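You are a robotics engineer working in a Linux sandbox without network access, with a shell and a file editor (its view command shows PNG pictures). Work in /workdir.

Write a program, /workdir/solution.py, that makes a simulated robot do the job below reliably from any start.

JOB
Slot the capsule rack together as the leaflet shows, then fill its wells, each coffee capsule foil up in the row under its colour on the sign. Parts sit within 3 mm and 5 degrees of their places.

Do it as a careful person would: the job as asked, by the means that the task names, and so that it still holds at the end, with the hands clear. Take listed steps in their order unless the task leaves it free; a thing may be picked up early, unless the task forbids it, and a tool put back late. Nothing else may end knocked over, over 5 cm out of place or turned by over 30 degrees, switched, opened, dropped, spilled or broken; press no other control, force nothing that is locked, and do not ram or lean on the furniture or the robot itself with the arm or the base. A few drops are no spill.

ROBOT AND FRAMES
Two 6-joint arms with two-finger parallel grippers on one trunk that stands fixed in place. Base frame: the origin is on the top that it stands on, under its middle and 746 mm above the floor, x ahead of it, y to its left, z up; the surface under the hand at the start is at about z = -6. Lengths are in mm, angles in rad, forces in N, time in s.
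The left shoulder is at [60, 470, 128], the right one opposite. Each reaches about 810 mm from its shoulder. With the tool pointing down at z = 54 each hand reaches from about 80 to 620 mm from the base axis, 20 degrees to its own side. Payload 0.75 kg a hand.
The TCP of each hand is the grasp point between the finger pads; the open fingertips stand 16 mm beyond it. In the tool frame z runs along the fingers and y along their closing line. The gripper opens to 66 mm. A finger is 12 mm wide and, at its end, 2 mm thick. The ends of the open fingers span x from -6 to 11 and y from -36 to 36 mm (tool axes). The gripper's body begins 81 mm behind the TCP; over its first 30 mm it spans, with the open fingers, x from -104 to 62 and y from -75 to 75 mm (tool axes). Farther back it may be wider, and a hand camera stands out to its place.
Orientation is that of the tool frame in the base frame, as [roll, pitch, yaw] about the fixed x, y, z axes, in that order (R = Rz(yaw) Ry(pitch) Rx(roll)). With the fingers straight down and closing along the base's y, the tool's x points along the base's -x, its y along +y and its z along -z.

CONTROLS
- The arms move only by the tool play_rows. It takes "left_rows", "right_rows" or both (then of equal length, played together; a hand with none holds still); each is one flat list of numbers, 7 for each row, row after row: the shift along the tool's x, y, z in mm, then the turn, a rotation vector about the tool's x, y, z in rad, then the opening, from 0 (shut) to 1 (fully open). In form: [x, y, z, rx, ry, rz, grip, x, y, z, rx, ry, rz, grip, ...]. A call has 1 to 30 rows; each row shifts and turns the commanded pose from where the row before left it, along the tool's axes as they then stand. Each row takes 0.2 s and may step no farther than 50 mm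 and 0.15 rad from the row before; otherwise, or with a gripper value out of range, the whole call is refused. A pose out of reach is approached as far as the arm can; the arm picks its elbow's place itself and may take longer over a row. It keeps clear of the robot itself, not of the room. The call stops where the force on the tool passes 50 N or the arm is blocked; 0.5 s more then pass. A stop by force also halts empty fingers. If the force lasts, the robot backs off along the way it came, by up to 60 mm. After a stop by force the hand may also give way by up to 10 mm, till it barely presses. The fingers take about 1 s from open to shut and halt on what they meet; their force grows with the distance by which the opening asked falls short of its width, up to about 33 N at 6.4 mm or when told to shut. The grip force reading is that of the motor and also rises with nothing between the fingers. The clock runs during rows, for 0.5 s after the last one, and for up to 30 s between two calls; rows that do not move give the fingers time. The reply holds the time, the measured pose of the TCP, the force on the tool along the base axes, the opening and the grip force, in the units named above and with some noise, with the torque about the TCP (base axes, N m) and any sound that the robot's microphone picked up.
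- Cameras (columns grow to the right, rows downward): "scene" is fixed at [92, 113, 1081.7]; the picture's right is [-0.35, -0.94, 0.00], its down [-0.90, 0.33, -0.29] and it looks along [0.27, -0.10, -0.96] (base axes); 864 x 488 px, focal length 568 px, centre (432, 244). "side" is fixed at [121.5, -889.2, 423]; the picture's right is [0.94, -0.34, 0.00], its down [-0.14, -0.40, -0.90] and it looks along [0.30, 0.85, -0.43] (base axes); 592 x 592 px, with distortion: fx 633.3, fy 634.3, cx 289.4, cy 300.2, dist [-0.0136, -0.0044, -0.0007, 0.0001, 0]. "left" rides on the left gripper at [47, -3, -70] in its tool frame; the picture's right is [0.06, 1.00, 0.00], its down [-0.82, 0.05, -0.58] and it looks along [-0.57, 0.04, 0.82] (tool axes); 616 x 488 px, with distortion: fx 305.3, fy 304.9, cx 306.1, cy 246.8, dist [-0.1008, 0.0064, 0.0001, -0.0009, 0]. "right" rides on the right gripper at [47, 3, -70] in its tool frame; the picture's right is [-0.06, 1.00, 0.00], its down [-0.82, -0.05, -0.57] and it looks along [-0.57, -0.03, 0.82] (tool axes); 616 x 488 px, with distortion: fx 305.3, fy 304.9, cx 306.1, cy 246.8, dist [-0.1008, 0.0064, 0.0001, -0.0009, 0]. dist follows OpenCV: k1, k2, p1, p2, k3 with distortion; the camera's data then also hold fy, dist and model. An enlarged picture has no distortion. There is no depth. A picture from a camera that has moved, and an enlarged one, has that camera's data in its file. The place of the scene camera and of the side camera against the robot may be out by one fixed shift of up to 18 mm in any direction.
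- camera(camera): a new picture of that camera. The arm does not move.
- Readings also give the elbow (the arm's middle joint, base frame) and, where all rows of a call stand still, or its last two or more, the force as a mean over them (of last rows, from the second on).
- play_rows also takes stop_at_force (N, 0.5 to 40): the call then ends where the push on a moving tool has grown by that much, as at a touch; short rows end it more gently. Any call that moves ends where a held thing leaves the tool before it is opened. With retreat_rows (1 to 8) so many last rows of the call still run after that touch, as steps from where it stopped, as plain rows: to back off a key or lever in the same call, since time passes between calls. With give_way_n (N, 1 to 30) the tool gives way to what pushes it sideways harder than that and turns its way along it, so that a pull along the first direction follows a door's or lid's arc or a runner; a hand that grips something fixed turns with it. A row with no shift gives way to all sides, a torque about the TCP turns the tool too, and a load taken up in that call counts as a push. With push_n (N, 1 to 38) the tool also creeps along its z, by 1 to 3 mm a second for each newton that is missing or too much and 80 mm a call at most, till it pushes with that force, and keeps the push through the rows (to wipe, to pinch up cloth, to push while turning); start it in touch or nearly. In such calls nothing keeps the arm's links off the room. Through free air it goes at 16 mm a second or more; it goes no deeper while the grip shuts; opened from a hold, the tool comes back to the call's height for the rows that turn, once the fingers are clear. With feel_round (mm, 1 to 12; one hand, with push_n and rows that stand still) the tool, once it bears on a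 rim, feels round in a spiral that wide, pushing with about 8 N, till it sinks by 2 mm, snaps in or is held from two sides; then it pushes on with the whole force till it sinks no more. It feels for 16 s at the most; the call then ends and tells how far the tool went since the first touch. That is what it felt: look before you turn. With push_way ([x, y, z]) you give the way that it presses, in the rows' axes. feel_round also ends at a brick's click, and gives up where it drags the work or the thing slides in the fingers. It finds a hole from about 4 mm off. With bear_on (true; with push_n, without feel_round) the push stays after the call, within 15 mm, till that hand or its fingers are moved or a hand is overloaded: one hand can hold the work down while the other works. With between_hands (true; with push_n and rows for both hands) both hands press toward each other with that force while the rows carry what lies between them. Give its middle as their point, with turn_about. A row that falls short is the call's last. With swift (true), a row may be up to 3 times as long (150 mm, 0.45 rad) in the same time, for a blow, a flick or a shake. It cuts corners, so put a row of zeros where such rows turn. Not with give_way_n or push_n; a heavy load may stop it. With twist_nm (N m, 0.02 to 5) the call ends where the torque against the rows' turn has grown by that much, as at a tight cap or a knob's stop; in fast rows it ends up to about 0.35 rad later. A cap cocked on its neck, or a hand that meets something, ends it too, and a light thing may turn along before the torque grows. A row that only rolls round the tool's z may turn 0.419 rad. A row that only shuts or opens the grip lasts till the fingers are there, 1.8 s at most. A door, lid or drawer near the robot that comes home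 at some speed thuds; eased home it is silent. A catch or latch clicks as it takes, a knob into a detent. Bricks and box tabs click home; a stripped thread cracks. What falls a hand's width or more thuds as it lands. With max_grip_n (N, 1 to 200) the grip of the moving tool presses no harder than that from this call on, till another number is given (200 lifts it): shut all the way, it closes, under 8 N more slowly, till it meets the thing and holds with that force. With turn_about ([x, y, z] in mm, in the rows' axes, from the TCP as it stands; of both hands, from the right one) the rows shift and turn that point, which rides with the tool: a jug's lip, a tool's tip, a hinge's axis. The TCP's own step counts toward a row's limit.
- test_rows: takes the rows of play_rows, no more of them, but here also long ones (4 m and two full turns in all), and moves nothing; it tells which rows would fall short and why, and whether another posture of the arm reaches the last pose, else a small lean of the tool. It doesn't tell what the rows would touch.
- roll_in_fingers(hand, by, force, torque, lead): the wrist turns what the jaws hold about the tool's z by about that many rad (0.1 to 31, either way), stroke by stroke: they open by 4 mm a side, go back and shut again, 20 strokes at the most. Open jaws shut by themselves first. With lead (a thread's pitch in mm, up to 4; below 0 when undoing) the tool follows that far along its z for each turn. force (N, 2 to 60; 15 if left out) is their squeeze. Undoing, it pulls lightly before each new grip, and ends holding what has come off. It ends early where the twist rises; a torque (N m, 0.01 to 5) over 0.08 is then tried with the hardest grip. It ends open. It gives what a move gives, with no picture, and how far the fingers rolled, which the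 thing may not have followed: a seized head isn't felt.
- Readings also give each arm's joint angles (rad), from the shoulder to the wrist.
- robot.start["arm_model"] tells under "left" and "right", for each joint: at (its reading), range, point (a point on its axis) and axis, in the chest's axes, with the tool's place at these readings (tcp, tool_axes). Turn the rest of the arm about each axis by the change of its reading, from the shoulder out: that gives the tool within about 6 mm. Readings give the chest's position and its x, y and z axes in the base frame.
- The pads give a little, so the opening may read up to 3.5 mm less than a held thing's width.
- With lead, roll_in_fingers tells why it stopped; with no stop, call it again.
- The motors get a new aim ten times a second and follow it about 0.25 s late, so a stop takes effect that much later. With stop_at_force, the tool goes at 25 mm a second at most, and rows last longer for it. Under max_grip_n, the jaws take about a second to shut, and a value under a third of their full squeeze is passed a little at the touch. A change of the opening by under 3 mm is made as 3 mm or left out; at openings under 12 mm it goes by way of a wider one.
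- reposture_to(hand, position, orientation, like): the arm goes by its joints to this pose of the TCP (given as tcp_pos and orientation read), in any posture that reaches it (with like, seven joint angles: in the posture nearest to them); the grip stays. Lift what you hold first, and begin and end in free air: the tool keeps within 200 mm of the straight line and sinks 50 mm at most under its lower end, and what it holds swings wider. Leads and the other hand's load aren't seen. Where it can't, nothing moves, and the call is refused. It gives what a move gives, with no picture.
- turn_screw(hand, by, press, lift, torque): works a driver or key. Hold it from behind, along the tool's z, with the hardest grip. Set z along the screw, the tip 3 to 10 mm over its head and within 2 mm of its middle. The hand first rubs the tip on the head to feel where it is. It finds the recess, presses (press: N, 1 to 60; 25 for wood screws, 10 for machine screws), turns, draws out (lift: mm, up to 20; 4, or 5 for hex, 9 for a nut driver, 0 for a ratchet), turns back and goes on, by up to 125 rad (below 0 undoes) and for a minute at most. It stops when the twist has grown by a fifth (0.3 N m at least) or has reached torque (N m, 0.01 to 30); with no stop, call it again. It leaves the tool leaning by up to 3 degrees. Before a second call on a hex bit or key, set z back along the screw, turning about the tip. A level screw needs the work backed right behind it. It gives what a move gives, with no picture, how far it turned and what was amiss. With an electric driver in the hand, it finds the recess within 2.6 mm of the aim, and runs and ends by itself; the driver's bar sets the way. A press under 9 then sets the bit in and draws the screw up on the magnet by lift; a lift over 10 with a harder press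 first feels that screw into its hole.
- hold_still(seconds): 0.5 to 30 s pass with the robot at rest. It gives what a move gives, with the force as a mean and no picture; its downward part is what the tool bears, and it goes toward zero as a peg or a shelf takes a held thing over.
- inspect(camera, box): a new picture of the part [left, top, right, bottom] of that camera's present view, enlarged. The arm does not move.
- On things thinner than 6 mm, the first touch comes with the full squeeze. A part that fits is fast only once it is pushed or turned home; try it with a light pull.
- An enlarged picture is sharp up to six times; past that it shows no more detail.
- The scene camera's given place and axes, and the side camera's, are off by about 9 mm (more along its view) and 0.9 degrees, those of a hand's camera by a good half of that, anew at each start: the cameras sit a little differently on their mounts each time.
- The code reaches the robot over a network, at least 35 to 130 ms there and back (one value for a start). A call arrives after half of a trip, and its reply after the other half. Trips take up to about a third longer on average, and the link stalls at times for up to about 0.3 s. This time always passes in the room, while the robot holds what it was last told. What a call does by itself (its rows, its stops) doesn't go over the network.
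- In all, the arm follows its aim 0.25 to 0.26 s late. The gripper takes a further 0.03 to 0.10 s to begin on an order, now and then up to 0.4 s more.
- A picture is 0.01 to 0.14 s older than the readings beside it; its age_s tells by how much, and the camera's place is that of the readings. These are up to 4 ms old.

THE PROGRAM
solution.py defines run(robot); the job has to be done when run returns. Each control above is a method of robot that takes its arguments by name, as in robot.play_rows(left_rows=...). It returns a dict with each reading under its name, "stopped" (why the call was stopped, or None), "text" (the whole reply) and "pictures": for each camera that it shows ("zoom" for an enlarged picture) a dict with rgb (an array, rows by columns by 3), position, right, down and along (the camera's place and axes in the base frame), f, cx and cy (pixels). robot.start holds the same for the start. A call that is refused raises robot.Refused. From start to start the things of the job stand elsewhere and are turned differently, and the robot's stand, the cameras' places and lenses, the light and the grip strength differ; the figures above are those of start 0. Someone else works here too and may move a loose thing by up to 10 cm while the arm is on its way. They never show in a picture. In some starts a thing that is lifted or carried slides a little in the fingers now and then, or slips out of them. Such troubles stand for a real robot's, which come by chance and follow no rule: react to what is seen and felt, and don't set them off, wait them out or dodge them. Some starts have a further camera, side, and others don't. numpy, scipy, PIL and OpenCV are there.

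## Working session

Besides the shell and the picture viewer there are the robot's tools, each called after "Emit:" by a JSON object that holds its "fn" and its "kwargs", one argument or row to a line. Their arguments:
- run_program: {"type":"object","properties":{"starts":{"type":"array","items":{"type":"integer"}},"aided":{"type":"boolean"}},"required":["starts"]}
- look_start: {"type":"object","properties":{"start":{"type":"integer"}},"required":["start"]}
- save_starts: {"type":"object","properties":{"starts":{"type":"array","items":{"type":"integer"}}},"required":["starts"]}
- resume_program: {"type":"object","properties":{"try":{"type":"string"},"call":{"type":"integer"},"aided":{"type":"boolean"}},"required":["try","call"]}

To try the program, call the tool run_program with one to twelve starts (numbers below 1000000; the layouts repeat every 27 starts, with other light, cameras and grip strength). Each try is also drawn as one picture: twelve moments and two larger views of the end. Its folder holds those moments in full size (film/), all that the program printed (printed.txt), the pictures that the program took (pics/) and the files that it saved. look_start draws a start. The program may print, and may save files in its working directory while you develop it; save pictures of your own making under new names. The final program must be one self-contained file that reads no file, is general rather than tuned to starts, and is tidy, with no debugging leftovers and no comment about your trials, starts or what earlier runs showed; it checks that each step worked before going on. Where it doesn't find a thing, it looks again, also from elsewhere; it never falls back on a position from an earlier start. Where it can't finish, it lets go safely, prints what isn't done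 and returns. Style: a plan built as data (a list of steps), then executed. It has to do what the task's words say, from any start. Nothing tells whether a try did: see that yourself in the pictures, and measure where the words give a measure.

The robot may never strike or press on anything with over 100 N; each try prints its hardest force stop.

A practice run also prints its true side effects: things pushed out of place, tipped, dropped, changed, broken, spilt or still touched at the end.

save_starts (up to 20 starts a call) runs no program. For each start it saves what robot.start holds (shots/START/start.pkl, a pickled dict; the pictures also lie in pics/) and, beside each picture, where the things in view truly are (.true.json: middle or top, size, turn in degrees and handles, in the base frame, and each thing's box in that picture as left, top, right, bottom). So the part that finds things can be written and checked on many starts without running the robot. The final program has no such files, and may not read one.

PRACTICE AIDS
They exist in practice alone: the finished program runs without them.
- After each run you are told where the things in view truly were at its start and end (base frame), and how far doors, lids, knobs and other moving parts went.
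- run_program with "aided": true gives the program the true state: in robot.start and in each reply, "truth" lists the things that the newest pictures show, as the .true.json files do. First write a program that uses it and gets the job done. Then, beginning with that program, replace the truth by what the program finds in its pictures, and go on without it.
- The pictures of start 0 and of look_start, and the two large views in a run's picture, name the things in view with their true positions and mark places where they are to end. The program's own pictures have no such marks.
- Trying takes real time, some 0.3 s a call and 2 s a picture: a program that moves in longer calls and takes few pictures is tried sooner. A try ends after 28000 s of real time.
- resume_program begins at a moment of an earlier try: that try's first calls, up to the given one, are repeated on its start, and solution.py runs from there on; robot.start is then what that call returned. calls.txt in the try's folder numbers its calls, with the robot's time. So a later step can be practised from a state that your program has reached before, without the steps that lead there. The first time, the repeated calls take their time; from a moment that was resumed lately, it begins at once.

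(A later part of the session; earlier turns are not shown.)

Emit:
{"fn": "run_program", "kwargs": {
  "starts": [236,241,242,243,244,245,246,247,248,249]
}}

```text
start 236: the program ran to its end; ended at 1226 s after 954 calls; force stops 0; side effects: none; picture: runs/027_start236/film.png
truly, at the start (base frame, mm): slate foot middle [398.0, 30.0, 10.0], turned -112.0 degrees; stepped side middle [549.0, 332.0, 91.0], turned -88.0 degrees; stepped side middle [503.0, 331.0, 91.0], turned -88.0 degrees; cross rail middle [417.0, 328.0, 26.0], turned -88.0 degrees; flavour sign middle [459.0, 329.0, 42.0], turned -88.0 degrees; capsule shelf middle [343.0, 325.0, 11.0], turned -87.0 degrees; coffee capsule middle [427.0, -177.0, 15.0], turned -88.0 degrees; coffee capsule middle [432.0, -325.0, 15.0], turned 6.0 degrees; coffee capsule middle [430.0, -251.0, 15.0], turned -41.0 degrees; capsule shelf middle [95.0, 222.0, 3.0], turned 42.0 degrees; coffee capsule middle [498.0, -249.0, 15.0], turned 147.0 degrees; coffee capsule middle [563.0, -173.0, 15.0], turned -72.0 degrees; coffee capsule middle [495.0, -175.0, 15.0], turned 100.0 degrees; capsule shelf middle [359.0, -290.0, 11.0], turned -89.0 degrees; coffee capsule middle [496.0, -429.0, 15.0], turned 90.0 degrees; coffee capsule middle [428.0, -454.0, 11.0], turned -164.0 degrees
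truly, at the end (base frame, mm): slate foot middle [398.0, 30.0, 10.0], turned -112.0 degrees; stepped side middle [364.0, -59.0, 87.0], turned -22.0 degrees; stepped side middle [434.0, 118.0, 87.0], turned -22.0 degrees; cross rail middle [399.0, 29.0, 73.0], turned -112.0 degrees; flavour sign middle [495.0, -9.0, 166.0], turned -112.0 degrees; capsule shelf middle [463.0, 5.0, 121.0], turned 68.0 degrees; coffee capsule middle [485.0, 61.0, 132.0], turned -165.0 degrees; coffee capsule middle [415.0, 23.0, 108.0], turned 71.0 degrees; coffee capsule middle [392.0, -32.0, 108.0], turned -17.0 degrees; capsule shelf middle [414.0, 24.0, 97.0], turned -112.0 degrees; coffee capsule middle [437.0, 80.0, 108.0], turned 58.0 degrees; coffee capsule middle [462.0, 5.0, 132.0], turned -143.0 degrees; coffee capsule middle [441.0, -50.0, 132.0], turned 18.0 degrees; capsule shelf middle [366.0, 42.0, 73.0], turned 69.0 degrees; coffee capsule middle [340.0, 118.0, 60.0], turned 161.0 degrees; coffee capsule middle [318.0, 63.0, 60.0], turned -49.0 degrees
The rack is built and filled.

start 241: the program ran to its end; ended at 1361 s after 1050 calls; force stops 0; side effects: none; picture: runs/027_start241/film.png
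truly, at the start (base frame, mm): slate foot middle [336.0, -11.0, 10.0], turned -91.0 degrees; stepped side middle [510.0, 297.0, 91.0], turned -91.0 degrees; stepped side middle [464.0, 298.0, 91.0], turned -91.0 degrees; cross rail middle [378.0, 299.0, 26.0], turned -91.0 degrees; flavour sign middle [420.0, 298.0, 42.0], turned -91.0 degrees; capsule shelf middle [304.0, 299.0, 11.0], turned -89.0 degrees; coffee capsule middle [366.0, -206.0, 15.0], turned -91.0 degrees; coffee capsule middle [364.0, -354.0, 15.0], turned 3.0 degrees; coffee capsule middle [365.0, -280.0, 15.0], turned -44.0 degrees; capsule shelf middle [127.0, 270.0, 8.0], turned -28.0 degrees; coffee capsule middle [433.0, -281.0, 15.0], turned 144.0 degrees; coffee capsule middle [502.0, -208.0, 15.0], turned -75.0 degrees; coffee capsule middle [431.0, -180.0, 15.0], turned -170.0 degrees; capsule shelf middle [292.0, -316.0, 11.0], turned -92.0 degrees; coffee capsule middle [431.0, -429.0, 15.0], turned -122.0 degrees; coffee capsule middle [363.0, -428.0, 15.0], turned 50.0 degrees
truly, at the end (base frame, mm): slate foot middle [336.0, -11.0, 10.0], turned -91.0 degrees; stepped side middle [335.0, -106.0, 87.0], turned -1.0 degrees; stepped side middle [337.0, 84.0, 87.0], turned -1.0 degrees; cross rail middle [338.0, -11.0, 73.0], turned 89.0 degrees; flavour sign middle [440.0, -12.0, 166.0], turned -91.0 degrees; capsule shelf middle [353.0, -11.0, 97.0], turned 89.0 degrees; coffee capsule middle [405.0, 49.0, 132.0], turned -172.0 degrees; coffee capsule middle [353.0, -10.0, 108.0], turned 125.0 degrees; coffee capsule middle [353.0, -70.0, 108.0], turned 81.0 degrees; capsule shelf middle [249.0, -9.0, 49.0], turned -91.0 degrees; coffee capsule middle [354.0, 50.0, 108.0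], turned 49.0 degrees; coffee capsule middle [405.0, -10.0, 132.0], turned -135.0 degrees; coffee capsule middle [404.0, -71.0, 132.0], turned 55.0 degrees; capsule shelf middle [405.0, -11.0, 121.0], turned 90.0 degrees; coffee capsule middle [250.0, 51.0, 60.0], turned -18.0 degrees; coffee capsule middle [301.0, -10.0, 84.0], turned -140.0 degrees
second shelf: the shelf 3 isn't where it was
bottom shelf: the left arm was stopped: stopped in row 8 (left hand): the held thing left the tool; the commanded pose is now the measured one
The rack is built and filled.

start 242: the program ran to its end; ended at 1146 s after 942 calls; force stops 0; side effects: none; picture: runs/027_start242/film.png
truly, at the start (base frame, mm): slate foot middle [376.0, 44.0, 12.0], turned -2.0 degrees; stepped side middle [537.0, 314.0, 93.0], turned -90.0 degrees; stepped side middle [491.0, 314.0, 93.0], turned -90.0 degrees; cross rail middle [405.0, 315.0, 28.0], turned -90.0 degrees; flavour sign middle [447.0, 315.0, 44.0], turned -90.0 degrees; capsule shelf middle [331.0, 315.0, 13.0], turned -89.0 degrees; coffee capsule middle [395.0, -190.0, 17.0], turned -90.0 degrees; coffee capsule middle [395.0, -338.0, 17.0], turned 4.0 degrees; coffee capsule middle [395.0, -264.0, 17.0], turned -43.0 degrees; capsule shelf middle [197.0, 237.0, 11.0], turned -90.0 degrees; coffee capsule middle [536.0, -258.0, 17.0], turned -72.0 degrees; coffee capsule middle [540.0, -146.0, 17.0], turned 79.0 degrees; coffee capsule middle [463.0, -190.0, 17.0], turned 98.0 degrees; capsule shelf middle [323.0, -300.0, 13.0], turned -91.0 degrees; coffee capsule middle [462.0, -412.0, 17.0], turned -121.0 degrees; coffee capsule middle [394.0, -412.0, 17.0], turned 51.0 degrees
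truly, at the end (base frame, mm): slate foot middle [376.0, 44.0, 12.0], turned -2.0 degrees; stepped side middle [471.0, 41.0, 89.0], turned 88.0 degrees; stepped side middle [281.0, 48.0, 89.0], turned 88.0 degrees; cross rail middle [376.0, 46.0, 75.0], turned 178.0 degrees; flavour sign middle [380.0, 149.0, 168.0], turned -2.0 degrees; capsule shelf middle [379.0, 112.0, 123.0], turned 178.0 degrees; coffee capsule middle [318.0, 114.0, 134.0], turned -125.0 degrees; coffee capsule middle [377.0, 61.0, 110.0], turned -11.0 degrees; coffee capsule middle [435.0, 7.0, 86.0], turned 93.0 degrees; capsule shelf middle [377.0, 60.0, 99.0], turned -2.0 degrees; coffee capsule middle [317.0, 63.0, 110.0], turned 5.0 degrees; coffee capsule middle [379.0, 111.0, 134.0], turned 80.0 degrees; coffee capsule middle [437.0, 58.0, 110.0], turned -159.0 degrees; capsule shelf middle [375.0, 9.0, 75.0], turned 178.0 degrees; coffee capsule middle [313.0, -41.0, 62.0], turned 102.0 degrees; coffee capsule middle [375.0, 9.0, 86.0], turned -115.0 degrees
The rack is built and filled.

start 243: the program ran to its end; ended at 1160 s after 934 calls; force stops 0; side effects: none; picture: runs/027_start243/film.png
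truly, at the start (base frame, mm): slate foot middle [368.0, 34.0, 9.0], turned -95.0 degrees; stepped side middle [523.0, 315.0, 90.0], turned -91.0 degrees; stepped side middle [477.0, 315.0, 90.0], turned -91.0 degrees; cross rail middle [391.0, 316.0, 25.0], turned -91.0 degrees; flavour sign middle [433.0, 316.0, 41.0], turned -91.0 degrees; capsule shelf middle [145.0, 251.0, 7.0], turned -103.0 degrees; coffee capsule middle [378.0, -189.0, 14.0], turned -91.0 degrees; coffee capsule middle [377.0, -337.0, 14.0], turned 3.0 degrees; coffee capsule middle [378.0, -263.0, 14.0], turned -44.0 degrees; capsule shelf middle [291.0, 366.0, 10.0], turned 96.0 degrees; coffee capsule middle [446.0, -263.0, 14.0], turned 144.0 degrees; coffee capsule middle [514.0, -190.0, 14.0], turned -75.0 degrees; coffee capsule middle [446.0, -189.0, 14.0], turned 97.0 degrees; capsule shelf middle [305.0, -298.0, 10.0], turned -92.0 degrees; coffee capsule middle [266.0, -463.0, 11.0], turned -106.0 degrees; coffee capsule middle [376.0, -410.0, 14.0], turned 50.0 degrees
truly, at the end (base frame, mm): slate foot middle [368.0, 34.0, 9.0], turned -95.0 degrees; stepped side middle [360.0, -61.0, 86.0], turned -5.0 degrees; stepped side middle [377.0, 128.0, 86.0], turned -5.0 degrees; cross rail middle [369.0, 34.0, 73.0], turned 85.0 degrees; flavour sign middle [472.0, 24.0, 165.0], turned -95.0 degrees; capsule shelf middle [437.0, 28.0, 120.0], turned 85.0 degrees; coffee capsule middle [443.0, 88.0, 131.0], turned -40.0 degrees; coffee capsule middle [385.0, 32.0, 107.0], turned 101.0 degrees; coffee capsule middle [379.0, -28.0, 107.0], turned 11.0 degrees; capsule shelf middle [282.0, 43.0, 48.0], turned -95.0 degrees; coffee capsule middle [391.0, 92.0, 107.0], turned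 -162.0 degrees; coffee capsule middle [437.0, 28.0, 131.0], turned -129.0 degrees; coffee capsule middle [432.0, -31.0, 131.0], turned 121.0 degrees; capsule shelf middle [385.0, 32.0, 96.0], turned 85.0 degrees; coffee capsule middle [288.0, 103.0, 59.0], turned 66.0 degrees; coffee capsule middle [332.0, 38.0, 83.0], turned 152.0 degrees
bottom shelf: the shelf 4 isn't where it was
The rack is built and filled.

start 244: the program ran to its end; ended at 1164 s after 961 calls; force stops 0; side effects: none; picture: runs/027_start244/film.png
truly, at the start (base frame, mm): slate foot middle [377.0, 61.0, 11.0], turned -18.0 degrees; stepped side middle [548.0, 356.0, 92.0], turned -90.0 degrees; stepped side middle [502.0, 356.0, 92.0], turned -90.0 degrees; cross rail middle [416.0, 356.0, 27.0], turned -90.0 degrees; flavour sign middle [458.0, 356.0, 43.0], turned -90.0 degrees; capsule shelf middle [342.0, 356.0, 12.0], turned -89.0 degrees; coffee capsule middle [408.0, -149.0, 16.0], turned -90.0 degrees; coffee capsule middle [407.0, -297.0, 16.0], turned 4.0 degrees; coffee capsule middle [408.0, -223.0, 16.0], turned -43.0 degrees; capsule shelf middle [172.0, 316.0, 10.0], turned 178.0 degrees; coffee capsule middle [476.0, -223.0, 16.0], turned 145.0 degrees; coffee capsule middle [544.0, -149.0, 16.0], turned -74.0 degrees; coffee capsule middle [476.0, -149.0, 16.0], turned 98.0 degrees; capsule shelf middle [336.0, -259.0, 12.0], turned -91.0 degrees; coffee capsule middle [475.0, -371.0, 16.0], turned -121.0 degrees; coffee capsule middle [407.0, -371.0, 16.0], turned 51.0 degrees
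truly, at the end (base frame, mm): slate foot middle [377.0, 61.0, 11.0], turned -18.0 degrees; stepped side middle [468.0, 33.0, 88.0], turned 72.0 degrees; stepped side middle [287.0, 90.0, 88.0], turned 72.0 degrees; cross rail middle [378.0, 63.0, 74.0], turned -17.0 degrees; flavour sign middle [409.0, 161.0, 167.0], turned -17.0 degrees; capsule shelf middle [397.0, 126.0, 122.0], turned 162.0 degrees; coffee capsule middle [339.0, 144.0, 133.0], turned -130.0 degrees; coffee capsule middle [383.0, 77.0, 109.0], turned -29.0 degrees; coffee capsule middle [440.0, 60.0, 109.0], turned -79.0 degrees; capsule shelf middle [383.0, 78.0, 98.0], turned -17.0 degrees; coffee capsule middle [325.0, 96.0, 109.0], turned -113.0 degrees; coffee capsule middle [396.0, 126.0, 133.0], turned 13.0 degrees; coffee capsule middle [454.0, 108.0, 133.0], turned 65.0 degrees; capsule shelf middle [367.0, 28.0, 74.0], turned -17.0 degrees; coffee capsule middle [293.0, -4.0, 61.0], turned 86.0 degrees; coffee capsule middle [367.0, 28.0, 85.0], turned -160.0 degrees
capsule 1 of the top shelf: the purple capsule 4 isn't where it was
The rack is built and filled.

start 245: the program ran to its end; ended at 1265 s after 983 calls; force stops 0; side effects: none; picture: runs/027_start245/film.png
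truly, at the start (base frame, mm): slate foot middle [431.0, 45.0, 7.0], turned -90.0 degrees; stepped side middle [570.0, 344.0, 88.0], turned -91.0 degrees; stepped side middle [524.0, 345.0, 88.0], turned -91.0 degrees; cross rail middle [438.0, 346.0, 23.0], turned -91.0 degrees; flavour sign middle [480.0, 346.0, 39.0], turned -91.0 degrees; capsule shelf middle [259.0, 410.0, 8.0], turned 32.0 degrees; coffee capsule middle [422.0, -159.0, 12.0], turned -91.0 degrees; coffee capsule middle [419.0, -307.0, 12.0], turned 3.0 degrees; coffee capsule middle [421.0, -233.0, 12.0], turned -44.0 degrees; capsule shelf middle [199.0, 248.0, 6.0], turned 13.0 degrees; coffee capsule middle [488.0, -234.0, 12.0], turned 144.0 degrees; coffee capsule middle [558.0, -161.0, 12.0], turned -75.0 degrees; coffee capsule middle [490.0, -160.0, 12.0], turned 97.0 degrees; capsule shelf middle [348.0, -267.0, 8.0], turned -92.0 degrees; coffee capsule middle [486.0, -382.0, 12.0], turned -122.0 degrees; coffee capsule middle [418.0, -381.0, 12.0], turned 50.0 degrees
truly, at the end (base frame, mm): slate foot middle [432.0, 45.0, 7.0], turned -90.0 degrees; stepped side middle [432.0, -50.0, 84.0], turned 0.0 degrees; stepped side middle [432.0, 140.0, 84.0], turned 0.0 degrees; cross rail middle [434.0, 46.0, 70.0], turned -90.0 degrees; flavour sign middle [536.0, 46.0, 163.0], turned -90.0 degrees; capsule shelf middle [345.0, 46.0, 46.0], turned -90.0 degrees; coffee capsule middle [500.0, 104.0, 129.0], turned -14.0 degrees; coffee capsule middle [449.0, 46.0, 105.0], turned -71.0 degrees; coffee capsule middle [449.0, -14.0, 105.0], turned 4.0 degrees; capsule shelf middle [501.0, 45.0, 118.0], turned -90.0 degrees; coffee capsule middle [449.0, 106.0, 105.0], turned 83.0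 degrees; coffee capsule middle [501.0, 45.0, 129.0], turned -41.0 degrees; coffee capsule middle [501.0, -15.0, 129.0], turned 22.0 degrees; capsule shelf middle [397.0, 45.0, 70.0], turned 90.0 degrees; coffee capsule middle [345.0, 106.0, 57.0], turned 168.0 degrees; coffee capsule middle [397.0, 46.0, 81.0], turned 154.0 degrees
The rack is built and filled.

start 246: the program ran to its end; ended at 1185 s after 938 calls; force stops 0; side effects: none; picture: runs/027_start246/film.png
truly, at the start (base frame, mm): slate foot middle [332.0, 24.0, 7.0], turned -90.0 degrees; stepped side middle [503.0, 333.0, 88.0], turned -90.0 degrees; stepped side middle [457.0, 333.0, 88.0], turned -90.0 degrees; cross rail middle [371.0, 334.0, 23.0], turned -90.0 degrees; flavour sign middle [413.0, 333.0, 39.0], turned -90.0 degrees; capsule shelf middle [297.0, 334.0, 8.0], turned -89.0 degrees; coffee capsule middle [363.0, -171.0, 12.0], turned -90.0 degrees; coffee capsule middle [363.0, -319.0, 12.0], turned 4.0 degrees; coffee capsule middle [363.0, -245.0, 12.0], turned -43.0 degrees; capsule shelf middle [92.0, 236.0, 4.0], turned -55.0 degrees; coffee capsule middle [431.0, -246.0, 12.0], turned 145.0 degrees; coffee capsule middle [499.0, -172.0, 12.0], turned -74.0 degrees; coffee capsule middle [431.0, -172.0, 12.0], turned 98.0 degrees; capsule shelf middle [291.0, -281.0, 8.0], turned -91.0 degrees; coffee capsule middle [431.0, -394.0, 12.0], turned -121.0 degrees; coffee capsule middle [312.0, -446.0, 9.0], turned 110.0 degrees
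truly, at the end (base frame, mm): slate foot middle [332.0, 23.0, 7.0], turned -90.0 degrees; stepped side middle [332.0, -72.0, 84.0], turned 0.0 degrees; stepped side middle [332.0, 118.0, 84.0], turned 0.0 degrees; cross rail middle [334.0, 24.0, 70.0], turned 90.0 degrees; flavour sign middle [436.0, 24.0, 163.0], turned -90.0 degrees; capsule shelf middle [400.0, 24.0, 118.0], turned 90.0 degrees; coffee capsule middle [400.0, 84.0, 129.0], turned 163.0 degrees; coffee capsule middle [348.0, 23.0, 105.0], turned 94.0 degrees; coffee capsule middle [348.0, -37.0, 105.0], turned 12.0 degrees; capsule shelf middle [297.0, 24.0, 70.0], turned 90.0 degrees; coffee capsule middle [348.0, 83.0, 105.0], turned -141.0 degrees; coffee capsule middle [400.0, 24.0, 129.0], turned -124.0 degrees; coffee capsule middle [400.0, -36.0, 129.0], turned 24.0 degrees; capsule shelf middle [348.0, 23.0, 94.0], turned 90.0 degrees; coffee capsule middle [245.0, 83.0, 57.0], turned -29.0 degrees; coffee capsule middle [245.0, 24.0, 57.0], turned -74.0 degrees
capsule 2 of the third shelf: the orange capsule 2 isn't where it was
The rack is built and filled.

start 247: the program ran to its end; ended at 1306 s after 980 calls; force stops 0; side effects: none; picture: runs/027_start247/film.png
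truly, at the start (base frame, mm): slate foot middle [369.0, 62.0, 10.0], turned -86.0 degrees; stepped side middle [519.0, 383.0, 91.0], turned -86.0 degrees; stepped side middle [473.0, 380.0, 91.0], turned -86.0 degrees; cross rail middle [388.0, 374.0, 26.0], turned -86.0 degrees; flavour sign middle [430.0, 377.0, 42.0], turned -86.0 degrees; capsule shelf middle [314.0, 369.0, 11.0], turned -85.0 degrees; coffee capsule middle [414.0, -130.0, 15.0], turned -86.0 degrees; coffee capsule middle [424.0, -278.0, 15.0], turned 8.0 degrees; coffee capsule middle [419.0, -204.0, 15.0], turned -39.0 degrees; capsule shelf middle [149.0, 259.0, 3.0], turned 95.0 degrees; coffee capsule middle [487.0, -200.0, 15.0], turned 149.0 degrees; coffee capsule middle [549.0, -74.0, 15.0], turned 165.0 degrees; coffee capsule middle [482.0, -126.0, 15.0], turned 102.0 degrees; capsule shelf middle [350.0, -245.0, 11.0], turned -87.0 degrees; coffee capsule middle [497.0, -347.0, 15.0], turned -117.0 degrees; coffee capsule middle [429.0, -352.0, 15.0], turned 55.0 degrees
truly, at the end (base frame, mm): slate foot middle [369.0, 62.0, 10.0], turned -86.0 degrees; stepped side middle [376.0, -32.0, 87.0], turned 4.0 degrees; stepped side middle [364.0, 157.0, 87.0], turned 4.0 degrees; cross rail middle [371.0, 62.0, 74.0], turned 94.0 degrees; flavour sign middle [473.0, 69.0, 166.0], turned -86.0 degrees; capsule shelf middle [439.0, 66.0, 121.0], turned 94.0 degrees; coffee capsule middle [434.0, 126.0, 132.0], turned -141.0 degrees; coffee capsule middle [387.0, 63.0, 108.0], turned -76.0 degrees; coffee capsule middle [391.0, 4.0, 108.0], turned -123.0 degrees; capsule shelf middle [387.0, 63.0, 97.0], turned -86.0 degrees; coffee capsule middle [383.0, 123.0, 108.0], turned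 95.0 degrees; coffee capsule middle [439.0, 67.0, 132.0], turned 131.0 degrees; coffee capsule middle [443.0, 7.0, 132.0], turned 28.0 degrees; capsule shelf middle [283.0, 57.0, 49.0], turned 94.0 degrees; coffee capsule middle [279.0, 117.0, 60.0], turned 172.0 degrees; coffee capsule middle [335.0, 61.0, 84.0], turned -35.0 degrees
sign: the left arm was stopped: stopped in row 8 (left hand): the held thing left the tool; the commanded pose is now the measured one
capsule 1 of the second shelf: the purple capsule 3 isn't where it was
The rack is built and filled.

start 248: the program ran to its end; ended at 1414 s after 1045 calls; force stops 0; side effects: none; picture: runs/027_start248/film.png
truly, at the start (base frame, mm): slate foot middle [337.0, -15.0, 11.0], turned -77.0 degrees; stepped side middle [524.0, 325.0, 92.0], turned -85.0 degrees; stepped side middle [478.0, 321.0, 92.0], turned -85.0 degrees; cross rail middle [393.0, 314.0, 27.0], turned -85.0 degrees; flavour sign middle [435.0, 317.0, 43.0], turned -85.0 degrees; capsule shelf middle [316.0, 368.0, 12.0], turned 99.0 degrees; coffee capsule middle [425.0, -190.0, 16.0], turned -85.0 degrees; coffee capsule middle [437.0, -337.0, 16.0], turned 9.0 degrees; coffee capsule middle [431.0, -264.0, 16.0], turned -38.0 degrees; capsule shelf middle [237.0, 297.0, 12.0], turned -87.0 degrees; coffee capsule middle [499.0, -258.0, 16.0], turned 150.0 degrees; coffee capsule middle [561.0, -140.0, 16.0], turned 50.0 degrees; coffee capsule middle [493.0, -185.0, 16.0], turned 103.0 degrees; capsule shelf middle [362.0, -305.0, 12.0], turned -86.0 degrees; coffee capsule middle [511.0, -406.0, 16.0], turned -116.0 degrees; coffee capsule middle [443.0, -411.0, 16.0], turned 56.0 degrees
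truly, at the end (base frame, mm): slate foot middle [338.0, -15.0, 11.0], turned -77.0 degrees; stepped side middle [360.0, -107.0, 88.0], turned 13.0 degrees; stepped side middle [317.0, 78.0, 88.0], turned 13.0 degrees; cross rail middle [339.0, -15.0, 75.0], turned 103.0 degrees; flavour sign middle [440.0, 9.0, 167.0], turned -77.0 degrees; capsule shelf middle [253.0, -34.0, 50.0], turned -77.0 degrees; coffee capsule middle [391.0, 60.0, 133.0], turned -144.0 degrees; coffee capsule middle [354.0, -10.0, 109.0], turned 91.0 degrees; coffee capsule middle [368.0, -68.0, 109.0], turned -106.0 degrees; capsule shelf middle [303.0, -22.0, 74.0], turned 103.0 degrees; coffee capsule middle [341.0, 49.0, 109.0], turned 108.0 degrees; coffee capsule middle [405.0, 2.0, 133.0], turned -16.0 degrees; coffee capsule middle [418.0, -57.0, 133.0], turned 43.0 degrees; capsule shelf middle [405.0, 1.0, 122.0], turned 103.0 degrees; coffee capsule middle [240.0, 25.0, 61.0], turned -45.0 degrees; coffee capsule middle [303.0, -21.0, 85.0], turned -178.0 degrees
bottom shelf: the left arm was stopped: stopped in row 6 (left hand): the held thing left the tool; the commanded pose is now the measured one
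bottom shelf: the left arm was stopped: stopped in row 7 (left hand): the held thing left the tool; the commanded pose is now the measured one
capsule 2 of the top shelf: the orange capsule 2 isn't where it was
The rack is built and filled.

start 249: the program ran to its end; ended at 1191 s after 934 calls; force stops 0; side effects: none; picture: runs/027_start249/film.png
truly, at the start (base frame, mm): slate foot middle [357.0, 81.0, 8.0], turned -90.0 degrees; stepped side middle [530.0, 390.0, 89.0], turned -90.0 degrees; stepped side middle [484.0, 390.0, 89.0], turned -90.0 degrees; cross rail middle [398.0, 390.0, 24.0], turned -90.0 degrees; flavour sign middle [440.0, 390.0, 40.0], turned -90.0 degrees; capsule shelf middle [290.0, 365.0, 9.0], turned 83.0 degrees; coffee capsule middle [388.0, -115.0, 13.0], turned -90.0 degrees; coffee capsule middle [387.0, -263.0, 13.0], turned 4.0 degrees; coffee capsule middle [388.0, -189.0, 13.0], turned -43.0 degrees; capsule shelf middle [191.0, 378.0, 8.0], turned 89.0 degrees; coffee capsule middle [456.0, -189.0, 13.0], turned 145.0 degrees; coffee capsule middle [527.0, -91.0, 13.0], turned 135.0 degrees; coffee capsule middle [456.0, -115.0, 13.0], turned 98.0 degrees; capsule shelf middle [316.0, -224.0, 9.0], turned -91.0 degrees; coffee capsule middle [455.0, -337.0, 13.0], turned -121.0 degrees; coffee capsule middle [387.0, -337.0, 13.0], turned 51.0 degrees
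truly, at the end (base frame, mm): slate foot middle [358.0, 81.0, 8.0], turned -90.0 degrees; stepped side middle [358.0, -14.0, 85.0], turned 0.0 degrees; stepped side middle [359.0, 176.0, 85.0], turned 0.0 degrees; cross rail middle [359.0, 81.0, 72.0], turned 90.0 degrees; flavour sign middle [462.0, 80.0, 164.0], turned -90.0 degrees; capsule shelf middle [427.0, 80.0, 119.0], turned -90.0 degrees; coffee capsule middle [428.0, 140.0, 130.0], turned -62.0 degrees; coffee capsule middle [374.0, 81.0, 106.0], turned 83.0 degrees; coffee capsule middle [374.0, 21.0, 106.0], turned -132.0 degrees; capsule shelf middle [374.0, 81.0, 95.0], turned -90.0 degrees; coffee capsule middle [374.0, 141.0, 106.0], turned 85.0 degrees; coffee capsule middle [427.0, 80.0, 130.0], turned 89.0 degrees; coffee capsule middle [427.0, 20.0, 130.0], turned 24.0 degrees; capsule shelf middle [323.0, 81.0, 71.0], turned 90.0 degrees; coffee capsule middle [271.0, 142.0, 58.0], turned 178.0 degrees; coffee capsule middle [323.0, 82.0, 82.0], turned 153.0 degrees
The rack is built and filled.
```

```bash
cd /workdir; ./fin '027_*' && ./offs '027_*' | tail -15; ./ins '027_*' | awk '/==/ || /</ || /AGAIN/' | cut -c1-160
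```

```text
027_start236 21_0 [  0.1   0.5  -0.3  73.  -16.5  -2.1]
027_start241 22_0 [-0.3  0.  -1.5 81.   5.3 -6.9]
027_start243 14_0 [ -0.8  -0.6   0.8 -54.9  49.    7.2]
027_start247 23_0 [  -0.7   -0.4   -0.6 -101.5   58.6  -28.1]
027_start248 17_0 [  0.2  -0.3  -2.8 -14.6 -55.9  -7.3]
027_start248 19_0 [  0.    0.1   0.8  90.8 -39.8   1.7]
120 xy z tilt at 50/90/100% [[0.6, 1.0, 1.7], [0.4, 0.9, 2.8], [24.0, 58.5, 117.2]]
== 027_start236
269.9 7_0 PICKl PUTl PICKr <340.5 MOVED [sign] 8.7 [sign 0.51/131 1, sign 0.37/221 0]> -2.1 -2.5 -2.9 off -0.4 0.1 -0.2 7 -2
368.5 8_0 PICKl <406.1 MOVED [shelf 1] 4.6 [shelf 1 0.58/267 36]> -5.0 off -0.6 -0.1 0.2 3 -1
534.8 11_0 PICKr <549.9 MOVED [shelf 4] 1.1 [shelf 4 0.49/352 4]> -6.1 off -0.7 0.5 0.2 -1 -0
== 027_start241
169.8 5_0 PICKl 1.0 r1.1 r1.6 AGAIN@236.1 -3.8 off 0.6 0.1 0.5 2 0
412.0 9_0 PICKl <424.8 TROUBLE the shelf 3 isnt where it was> 
551.2 11_0 PICKl <564.9 MOVED [shelf 1] 0.8 [shelf 1 0.38/337 0]> PICKl <573.7 STOP time: 576.7> <573.7 TROUBLE the left arm was stopped: stopped in row 8 (left
645.8 13_0 PICKr -0.9 r-1.1 r-1.3 AGAIN@709.0 -4.0 off 0.6 -0.7 -0.5 -15 -31
== 027_start242
376.4 8_0 PICKl <410.9 MOVED [foot] 2.9 [side 2 0.38/51 0]> -5.7 off -0.2 -0.2 0.1 5 0
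470.5 10_0 PICKr <506.1 MOVED [shelf 3] 4.0 [shelf 3 0.55/161 3, shelf 3 0.59/264 5]> -4.3 off 0.6 0.1 -0.4 2 -5
875.6 20_0 PICKr -4.3 <930.1 MOVED [foot] 19.2 [orange c 3 0.92/74 45, orange c 3 0.88/59 30]> off -0.4 0.8 0.9 -4 4
== 027_start243
278.6 7_0 PICKl <323.1 MOVED [sign] 2.3 [sign 0.45/309 2]> -2.3 -3.4 -4.9 off 0.3 0. -0. 6 0
498.1 11_0 PICKl <516.7 MOVED [shelf 4] 1.3 [shelf 4 0.11/335 0]> <516.7 TROUBLE the shelf 4 isnt where it was> 
== 027_start244
410.7 9_0 PICKl <426.5 MOVED [shelf 1] 0.7 [shelf 1 0.73/340 29]> PICKl -4.5 off 0.2 0.1 0.1 9 1
552.6 13_0 PICKr <563.6 TROUBLE the purple c 4 isnt where it was> 
== 027_start245
181.5 5_0 PICKl -1.4 r-1.8 r1.3 AGAIN@249.1 -3.6 off 0.6 -0.1 0.3 2 2
427.2 9_0 PICKr PICKl -5.9 <493.4 MOVED [shelf 1] 16.1 [shelf 1 0.62/262 34]> off 0.2 0.1 -0. 1 1
493.4 10_0 PICKr -6.2 <545.4 MOVED [foot] 15.2 [shelf 4 0.55/256 23]> off 0.6 -0.1 -0.1 5 -2
== 027_start246
423.5 10_0 PICKl <437.1 MOVED [shelf 1] 2.2 [shelf 1 0.43/338 8]> PICKl -4.8 off -0.1 0.3 0.1 8 -2
692.0 16_0 PICKr -5.8 <735.9 MOVED [shelf 3] 16.6 [shelf 3 0.61/66 14, shelf 3 0.76/188 45]> off 0.1 -0.6 -0.3 -34 3
881.5 20_0 PICKr <899.6 TROUBLE the orange c 2 isnt where it was> 
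== 027_start247
303.5 7_0 PICKl <321.4 STOP time: 325.5> <321.4 TROUBLE the left arm was stopped: stopped in row 8 (left hand): the held thing left the tool; the comman> 
392.2 8_0 PICKl -3.6 <443.6 MOVED [foot] 19.8 [shelf 3 0.34/251 0, shelf 3 0.54/318 14]> off 0.5 0.6 -0. -4 1
443.6 9_0 PICKl -6.1 <504.3 MOVED [foot] 14.1 [foot 0.49/123 0, shelf 4 0.69/211 27]> off -0.3 0.8 -0.1 4 -0
504.3 10_0 PICKr -7.7 <566.2 MOVED [foot] 5.3 [shelf 2 0.56/129 4]> off -0.2 0.6 -0.4 1 -0
566.2 11_0 PICKr -4.4 <622.8 MOVED [shelf 1] 11.2 [shelf 1 0.82/246 42]> off 0.1 0.8 0.2 -2 0
777.0 16_0 PICKr <790.2 MOVED [purple c 3] 1.2 [purple c 3 0.04/112 0]> <790.2 TROUBLE the purple c 3 isnt where it was> 
== 027_start248
455.6 9_0 PICKr <494.2 MOVED [shelf 3] 2.1 [shelf 3 0.62/348 28]> -5.7 off -0.2 0.5 -0.1 1 -3
570.9 11_0 PICKl <593.6 STOP time: 598.0> <593.6 TROUBLE the left arm was stopped: stopped in row 6 (left hand): the held thing left the tool; the comman> 
622.8 11_1 PICKl <633.9 STOP time: 637.0> <633.9 TROUBLE the left arm was stopped: stopped in row 7 (left hand): the held thing left the tool; the comman> 
764.6 14_0 PICKr <783.2 MOVED [right hand] 0.6 [orange c 2 0.06/109 0]> <783.2 TROUBLE the orange c 2 isnt where it was> 
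== 027_start249
```

View /tmp/a.png

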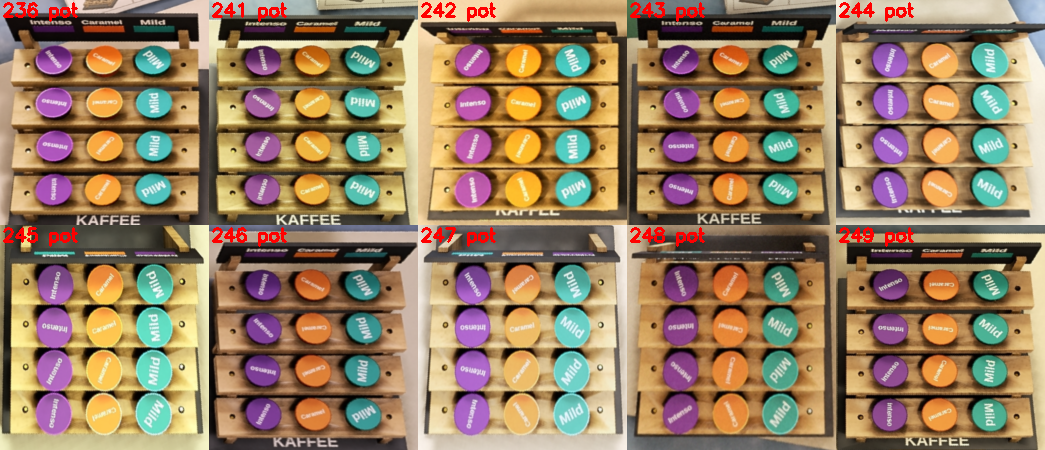

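```bash
cd /workdir && cat p/a_geometry.py p/b_shapes.py
```

```text
"""Slots the capsule rack together and fills its wells.

Edge models of the parts are fitted to the pictures. One Kalman filter holds the poses of all
parts together with the errors of the cameras and of the joint readings, so that a part in the
hand can be steered against its seat. Lengths are in mm, angles in rad, poses are 4 x 4 matrices.
"""
import collections
import contextlib
import functools
import itertools

import cv2
import numpy as np
from scipy.linalg import block_diag
from scipy.spatial import cKDTree
from scipy.spatial.transform import Rotation

# ---------------------------------------------------------------------------------- geometry

X, Y, Z = 0, 1, 2
I4 = np.eye(4)
norm = np.linalg.norm


def turn(axis, angle):
    """Rotation about a coordinate axis; an array of angles gives an array of poses."""
    T = np.tile(I4, np.shape(angle) + (1, 1))
    i, j = (axis + 1) % 3, (axis + 2) % 3
    T[..., i, i] = T[..., j, j] = np.cos(angle)
    T[..., j, i] = np.sin(angle)
    T[..., i, j] = -T[..., j, i]
    return T


def shift(x=0.0, y=0.0, z=0.0):
    p = np.stack(np.broadcast_arrays(x, y, z), -1)
    T = np.tile(I4, p.shape[:-1] + (1, 1))
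    T[..., :3, 3] = p
    return T


def inv(T):
    return np.linalg.inv(T)


def apply(T, points):
    moved = np.asarray(points, float) @ np.swapaxes(T[..., :3, :3], -1, -2)
    return moved + (T[..., None, :3, 3] if np.ndim(points) > 1 else T[..., :3, 3])


def exp6(v):
    """Pose from a shift and a rotation vector."""
    v = np.asarray(v, float)
    T = shift(v[..., 0], v[..., 1], v[..., 2])
    T[..., :3, :3] = Rotation.from_rotvec(v[..., 3:]).as_matrix()
    return T


def log6(T):
    return np.concatenate([T[..., :3, 3], Rotation.from_matrix(T[..., :3, :3]).as_rotvec()], -1)


def adjoint(T):
    """Maps a small motion given in the frame T to the frame that T is given in."""
    R, (x, y, z) = T[:3, :3], T[:3, 3]
    A = np.zeros((6, 6))
    A[:3, :3] = A[3:, 3:] = R
    A[:3, 3:] = np.array([[0, -z, y], [z, 0, -x], [-y, x, 0]]) @ R
    return A


def spread(shifts, turns):
    """Covariance of a pose from its standard deviations."""
    return np.diag(np.r_[np.ones(3) * shifts, np.ones(3) * turns] ** 2)


def unit(v):
    return v / (norm(v, axis=-1, keepdims=True) + 1e-12)


def length_of(T):
    """How far a pose is from the origin."""
    return norm(T[..., :3, 3], axis=-1)


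# -------------------------------------------------------------------------------- kinematics

SHOULDER = {"left": shift(60, 470, 128), "right": shift(60, -470, 128)}
HAND_CAMERA = {"left": exp6([48.24, -2.71, -70.75, -0.49, -0.4615, 1.4595]),
               "right": exp6([46.98, 3.28, -69.61, -0.4691, -0.4983, 1.5748])}
LINK, ELBOW_SET, HAND = 300.0, 60.0, 199.8
# The joint ranges that are used: short of the stops, of a straight elbow and of a straight wrist.
Q_LOW = np.array([-2.2, -1.7, 0.38, -2.2, 0.22, -2.98])
Q_HIGH = np.array([2.2, 1.19, 3.0, 2.2, 2.1, 2.98])
DOWN = turn(Y, np.pi)


def link_frames(hand, q):
    """The frames after each of the six joints, and last that of the tool."""
    steps = (I4, I4, shift(ELBOW_SET, 0, LINK), shift(z=LINK), I4, I4)
    T, frames = SHOULDER[hand], []
    for j, axis in enumerate((Z, Y, Y, Z, Y, Z)):
        T = T @ steps[j] @ turn(axis, q[..., j])
        frames.append(T)
    return frames + [T @ shift(z=HAND)]


def forward(hand, q):
    return link_frames(hand, q)[-1]


def jacobian(hand, q):
    """Motion of the tool, in its own frame, for each joint."""
    *frames, tool = link_frames(hand, q)
    local = inv(tool) @ np.array(frames)
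    axes = local[range(6), :3, (Z, Y, Y, Z, Y, Z)]
    return np.vstack([np.cross(local[:, :3, 3], axes).T, axes.T])


def inverse(hand, T):
    """Joint angles for tool poses; a pose out of reach gives a straight elbow."""
    w = T[..., :3, 3] - HAND * T[..., :3, 2] - SHOULDER[hand][:3, 3]
    upper, lean = np.hypot(ELBOW_SET, LINK), np.arctan2(ELBOW_SET, LINK)
    bend = np.arccos(np.clip(((w * w).sum(-1) - upper ** 2 - LINK ** 2) / (2 * upper * LINK), -1, 1))
    base = np.arctan2(w[..., 1], w[..., 0])
    shoulder = (np.arctan2(np.hypot(w[..., 0], w[..., 1]), w[..., 2]) - lean
                - np.arctan2(LINK * np.sin(bend), upper + LINK * np.cos(bend)))
    M = turn(Y, -shoulder - bend - lean) @ turn(Z, -base) @ T
    return np.stack([base, shoulder, bend + lean, np.arctan2(M[..., 1, 2], M[..., 0, 2]),
                     np.arccos(np.clip(M[..., 2, 2], -1, 1)), np.arctan2(M[..., 2, 1], -M[..., 2, 0])], -1)


def leeway(q):
    """How far the joints are inside their ranges; below zero the posture is not used."""
    return np.minimum(q - Q_LOW, Q_HIGH - q).min(-1)
# ------------------------------------------------------------------------------------ shapes

class Shape:
    """A solid made of boxes (low corner, high corner), and the edges that show in pictures."""

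    def __init__(self, boxes, edges=()):
        self.boxes = np.sort(np.array(boxes, float), axis=1)
        self.edges = np.array(edges, float).reshape(-1, 2, 3)
        self.bounds = np.array([self.boxes[:, 0].min(0), self.boxes[:, 1].max(0)])
        self.corners = np.array(list(itertools.product(*self.bounds.T)))

    def edges_from(self, eye):
        return self.edges

    def vagueness(self, eye):
        """By how much a fit may be off although its edges match well."""
        return np.zeros((6, 6))

    @functools.cache
    def points(self, step):
        grids = [[np.linspace(a, b, 2 + int((b - a) / step)) for a, b in box.T] for box in self.boxes]
        return np.array([p for grid in grids for p in itertools.product(*grid)])

    def excess(self, points):
        return np.maximum(self.boxes[:, 0] - points[:, None], points[:, None] - self.boxes[:, 1])

    def distance(self, points):
        """Signed distance of points from the solid."""
        out = self.excess(points)
        return (norm(np.maximum(out, 0), axis=2) + np.minimum(out.max(2), 0)).min(1)

    def crossing(self, eye, rays, grow):
        return slab_crossing(self.boxes, eye, rays, grow)

    def hides(self, eye, points, grow):
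        """Which points the solid, grown by so much, hides from the eye."""
        rays = points - eye + 1e-9
        enter, leave = slab_crossing(self.bounds[None], eye, rays, grow)
        hidden = (enter < leave)[:, 0]
        if hidden.any():
            enter, leave = self.crossing(eye, rays[hidden], grow)
            hidden[hidden] = (enter < leave).any(1)
        return hidden


class CapsuleShape(Shape):
    """A cone with a rim; its boxes stand for the cylinders inside them."""
    BASE, NECK, RIM = 16.3, 19.0, 21.4
    ATTITUDES = np.array([turn(Z, 2 * np.pi * k / n) @ turn(X, tilt) for tilt, n in
                          ((0, 1), (0.4, 8), (0.85, 12), (1.35, 16), (1.8, 16), (2.7, 8), (np.pi, 1)) for k in range(n)])

    def __init__(self):
        tiers = (self.RIM - 0.2, 11, 12), (self.BASE + 1.1, 0, 11), (self.BASE - 0.3, -12, 0)
        super().__init__([[(-r, -r, a), (r, r, b)] for r, a, b in tiers], circle(0, 12, self.RIM, 32))
        self.corners = np.array(circle(0, 12, self.RIM, 12) + circle(0, -12, self.BASE, 12))[:, 0]

    def points(self, step):
        return self.corners

    def excess(self, points):
        radial = np.hypot(points[:, :1], points[:, 1:2]) - self.boxes[:, 1, 0]
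        return np.stack([radial, super().excess(points)[..., Z]], -1)

    def crossing(self, eye, rays, grow):
        enter, leave = super().crossing(eye, rays, grow)
        a = (rays[:, :2] ** 2).sum(1, keepdims=True)
        middle = -rays[:, :2] @ eye[:2, None] / a
        half = np.sqrt(np.maximum(middle ** 2 - (eye[:2] @ eye[:2] - (self.boxes[:, 1, 0] + grow) ** 2) / a, 0))
        return np.maximum(enter, middle - half), np.minimum(leave, middle + half)

    def vagueness(self, eye):
        """The edge of the foil can be taken for that of the rim, a millimetre farther out."""
        return spread(0.3, 0.05) + np.outer(*[np.r_[0.025 * eye, 0, 0, 0]] * 2)

    def edges_from(self, eye):
        """The rim, and the outline of the cone as the eye sees it."""
        radius = self.BASE + (self.NECK - self.BASE) * (eye[Z] + 12) / 23
        graze = np.clip(radius / (np.hypot(eye[X], eye[Y]) + 1e-9), -1, 1)
        towards, half = np.arctan2(eye[Y], eye[X]), np.arccos(graze)
        edges = list(self.edges)
        if abs(graze) < 0.95:
            edges += list(apply(turn(Z, towards + np.array([-half, half])), [[self.BASE, 0, -11.8], [self.NECK, 0, 11]]))
        if abs(graze) < 0.95 or eye[Z] < -12:
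            angles = np.linspace(-np.pi, np.pi, 25) if eye[Z] < -12 else np.linspace(-half, half, 13)
            edges += itertools.pairwise(apply(turn(Z, towards + angles), [self.BASE, 0, -11.8]))
        return np.array(edges)


def slab_crossing(boxes, eye, rays, grow):
    """Where rays enter and leave boxes, as shares of their lengths."""
    enter, leave = 0.0, 1.0
    for k in (X, Y, Z):
        a = (boxes[:, 0, k] - grow - eye[k]) / rays[:, k, None]
        b = (boxes[:, 1, k] + grow - eye[k]) / rays[:, k, None]
        enter, leave = np.maximum(enter, np.minimum(a, b)), np.minimum(leave, np.maximum(a, b))
    return enter, leave


def loop(points):
    return list(zip(points, np.roll(points, -1, axis=0)))


def rectangle(x0, x1, y0, y1, z):
    return loop(np.array([[x0, y0, z], [x1, y0, z], [x1, y1, z], [x0, y1, z]], float))


def circle(x, z, radius, n):
    corner = radius * (1 + np.pi ** 2 / (3 * n * n))
    return loop(apply(turn(Z, np.arange(n) * 2 * np.pi / n), [corner, 0, z]) + [x, 0, 0])


def board(cuts, heights, straight, half, boxes=(), edges=()):
    """An upright board: one long edge is straight, the other has these heights between the cuts."""
    spans = list(zip(cuts, cuts[1:], heights))
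    outline = [(cuts[0], straight)] + [(x, z) for a, b, z in spans for x in (a, b)] + [(cuts[-1], straight)]
    near, far = (np.array([[x, y, z] for x, z in outline], float) for y in (-half, half))
    return Shape([[(a, -half, straight), (b, half, z)] for a, b, z in spans] + list(boxes),
                 loop(near) + loop(far) + list(zip(near, far)) + list(edges))


def foot_shape():
    rim, end, a, b = 124.5, 114.4, SPAN - 6.5, SPAN + 6.5
    boxes = [[(-rim, -rim, -7), (rim, rim, -3)], [(-a, -rim, -7), (a, rim, 6.5)]]
    edges = rectangle(-rim, rim, -rim, rim, 6.5)
    for s in (-1, 1):
        boxes += [[(s * b, -rim, -7), (s * rim, rim, 6.5)], [(-rim, s * end, -7), (rim, s * rim, 6.5)]]
        edges += rectangle(s * a, s * b, -end, end, 7) + rectangle(s * a, s * b, -end, end, -2.8)
    return Shape(boxes, edges + rectangle(-rim, rim, -rim, rim, -6.7))


# Each part has its origin in its middle. The rack's front, with the lettering, is the foot's -y.
SPAN = 95.0
PINS, TREADS = (-88, -36, 16, 68), (-47, -23, 1, 25)
RAIL_SLOT, SIGN_SLOT = 1.0, 104.0
WELLS, WELL_DEPTH = (-60, 0, 60), 9.0
NOTCHED = (-112.8, -SPAN - 6.6, -SPAN + 6.6, SPAN - 6.6, SPAN + 6.6, 112.8)
PATCHES = np.array([[(x - 24.2, -3, -5), (x + 24.2, -3, -5), (x + 24.2, -3, 9.5), (x - 24.2, -3, 9.5)]
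                    for x in WELLS])
PATCH_EDGES = [edge for patch in PATCHES for face in (1, -1) for edge in loop(patch * (1, face, 1))]
WELL_EDGES = [edge for x in WELLS for edge in circle(x, 8, 18.75, 24)]

FOOT = foot_shape()
SIDE = board((-113.8, -62, -10, RAIL_SLOT - 3.6, RAIL_SLOT + 3.6, 42, 94, SIGN_SLOT - 3.6, SIGN_SLOT + 3.6, 113.8),
             (-47, -23, 1, -15, 1, 25, 80, 56, 80), -79.7, 5.8,
             boxes=[[(x - 3, -3, z), (x + 3, 3, z + 12)] for x, z in zip(PINS, TREADS)])
RAIL = board(NOTCHED, (-14.8, 0, -14.8, 0, -14.8), 14.8, 2.8)
SIGN = board(NOTCHED, (-30.8, -23, -30.8, -23, -30.8), 30.8, 2.8, edges=PATCH_EDGES)
SHELF = board((-112.7, 112.7), (7.7,), -7.7, 24.7,
              edges=WELL_EDGES + [e for x in (-SPAN, SPAN) for z in (-8, 8) for e in circle(x, z, 3.7, 10)])
CAPSULE = CapsuleShape()
FOIL = apply(turn(Z, np.arange(24) * np.pi / 12), [14, 0, 6])
BARE_WELLS = Shape(SHELF.boxes, WELL_EDGES)
# The quarter turns about its length that lay a part on another face.
OTHER_FACES = {SIDE: [1, -1], RAIL: [1], SIGN: [1, -1], SHELF: [1, 2]}
RIBS = ((-85, -69.5), (-62.5, -27.5), (-20.5, 13.5), (26.5, 59.5), (72.5, 85))
HOLDER = Shape([[(-60, -85, 0), (60, 85, 19.7)]], [edge for a, b in RIBS for edge in rectangle(-60, 60, a, b, 19.7)])
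MAT_THICKNESS = 8.0
MAT = Shape([[(-185, -460, -MAT_THICKNESS), (185, 460, 0)]], rectangle(-184.6, 184.6, -459.4, 459.4, 0))
TABLE = Shape([[(-900, -1200, -100), (900, 1200, -MAT_THICKNESS)]])
# The leaflet leans back behind the mat. The hands keep out of the room under it, and of the corner beside it.
LEAFLET = Shape([[(160, -209, 0), (161, 209, 1)]], loop([(0, -209, 0), (0, 209, 0), (153, 209, 265), (153, -209, 265)]))
BACKDROP = Shape([[(0.577 * z - 2, -225, z), (700, 225, z + 20)] for z in range(0, 280, 20)])
CORNER = Shape([[(198, -900, 0), (900, -480, 90)], [(235, -480, 0), (900, -400, 90)]])
# The upright parts as they stand in their holder.
RACKED = {"rail": (RAIL, shift(0, -66, 23)), "sign": (SIGN, shift(0, -24, 39)),
          "side 1": (SIDE, shift(0, 20, 88)), "side 2": (SIDE, shift(0, 66, 88))}
KIT = Shape([apply(T, box) for shape, T in RACKED.values() for box in shape.boxes] + list(HOLDER.boxes),
            np.vstack([apply(T, shape.edges) for shape, T in RACKED.values()]))

# A finger by sections: z, its two ends and its outer ridge in x, and its two faces counted from the opening.
FINGER = np.array([[17, -3, 8, 8, 0, 2], [0, -9, 14, 10, 1, 10], [-20, -17, 21, 12, 3, 20],
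                   [-45, -26, 30, 19, 5, 27], [-72, -22, 26, 26, 5, 27]], float)
HAND_BODY = Shape([[(-20, -75, -96), (22, 75, -70)], [(46, -10, -94), (64, 10, -74)],
                   [(-40, -30, -135), (40, 30, -85)], [(-116, -24, -137), (-40, 24, -93)]])
UPPER_ARM = Shape([[(-35, -40, 0), (35, 40, LINK)], [(0, -45, LINK - 45), (100, 45, LINK + 40)]])
FOREARM = Shape([[(-26, -26, 0), (26, 26, LINK - 90)], [(-36, -42, LINK - 90), (36, 42, LINK + 30)]])
WRIST = Shape([[(-34, -34, 0), (34, 34, 70)]])
# The arms' bases, and the mast that leans back between them.
STAND = Shape([[(-5, s * 405, -10), (125, s * 535, 175)] for s in (-1, 1)]
              + [[(-150, s * 370, -10), (160, s * 570, 22)] for s in (-1, 1)]
              + [[(-45 - z / 4, -22, 60 + z), (22 - z / 4, 22, 150 + z)] for z in range(0, 540, 90)]
              + [[(-52, -52, -10), (52, 52, 60)], [(-185, -60, 590), (-90, 60, 700)]])


@functools.cache
def fingers(width):
    """The fingers at an opening: as a solid, and as points on their faces."""
    levels = (17, 13, 9, 5, 0, -5, -10, -15, -21, -28, -36, -45, -58, -72)
    boxes, points = [], []
    for s in (-1, 1):
        for lower, z in zip(levels[:1] + levels, levels):
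            x0, x1, ridge, inner, outer = (np.interp(-z, -FINGER[:, 0], column) for column in FINGER[:, 1:].T)
            boxes.append([(x0, s * (width / 2 + inner - 1), z), (ridge, s * (width / 2 + outer), lower)])
            points += [(x, s * (width / 2 + y), z) for x in np.linspace(x0, x1, 4) for y in (inner, outer)]
    return Shape(boxes), np.array(points)
```

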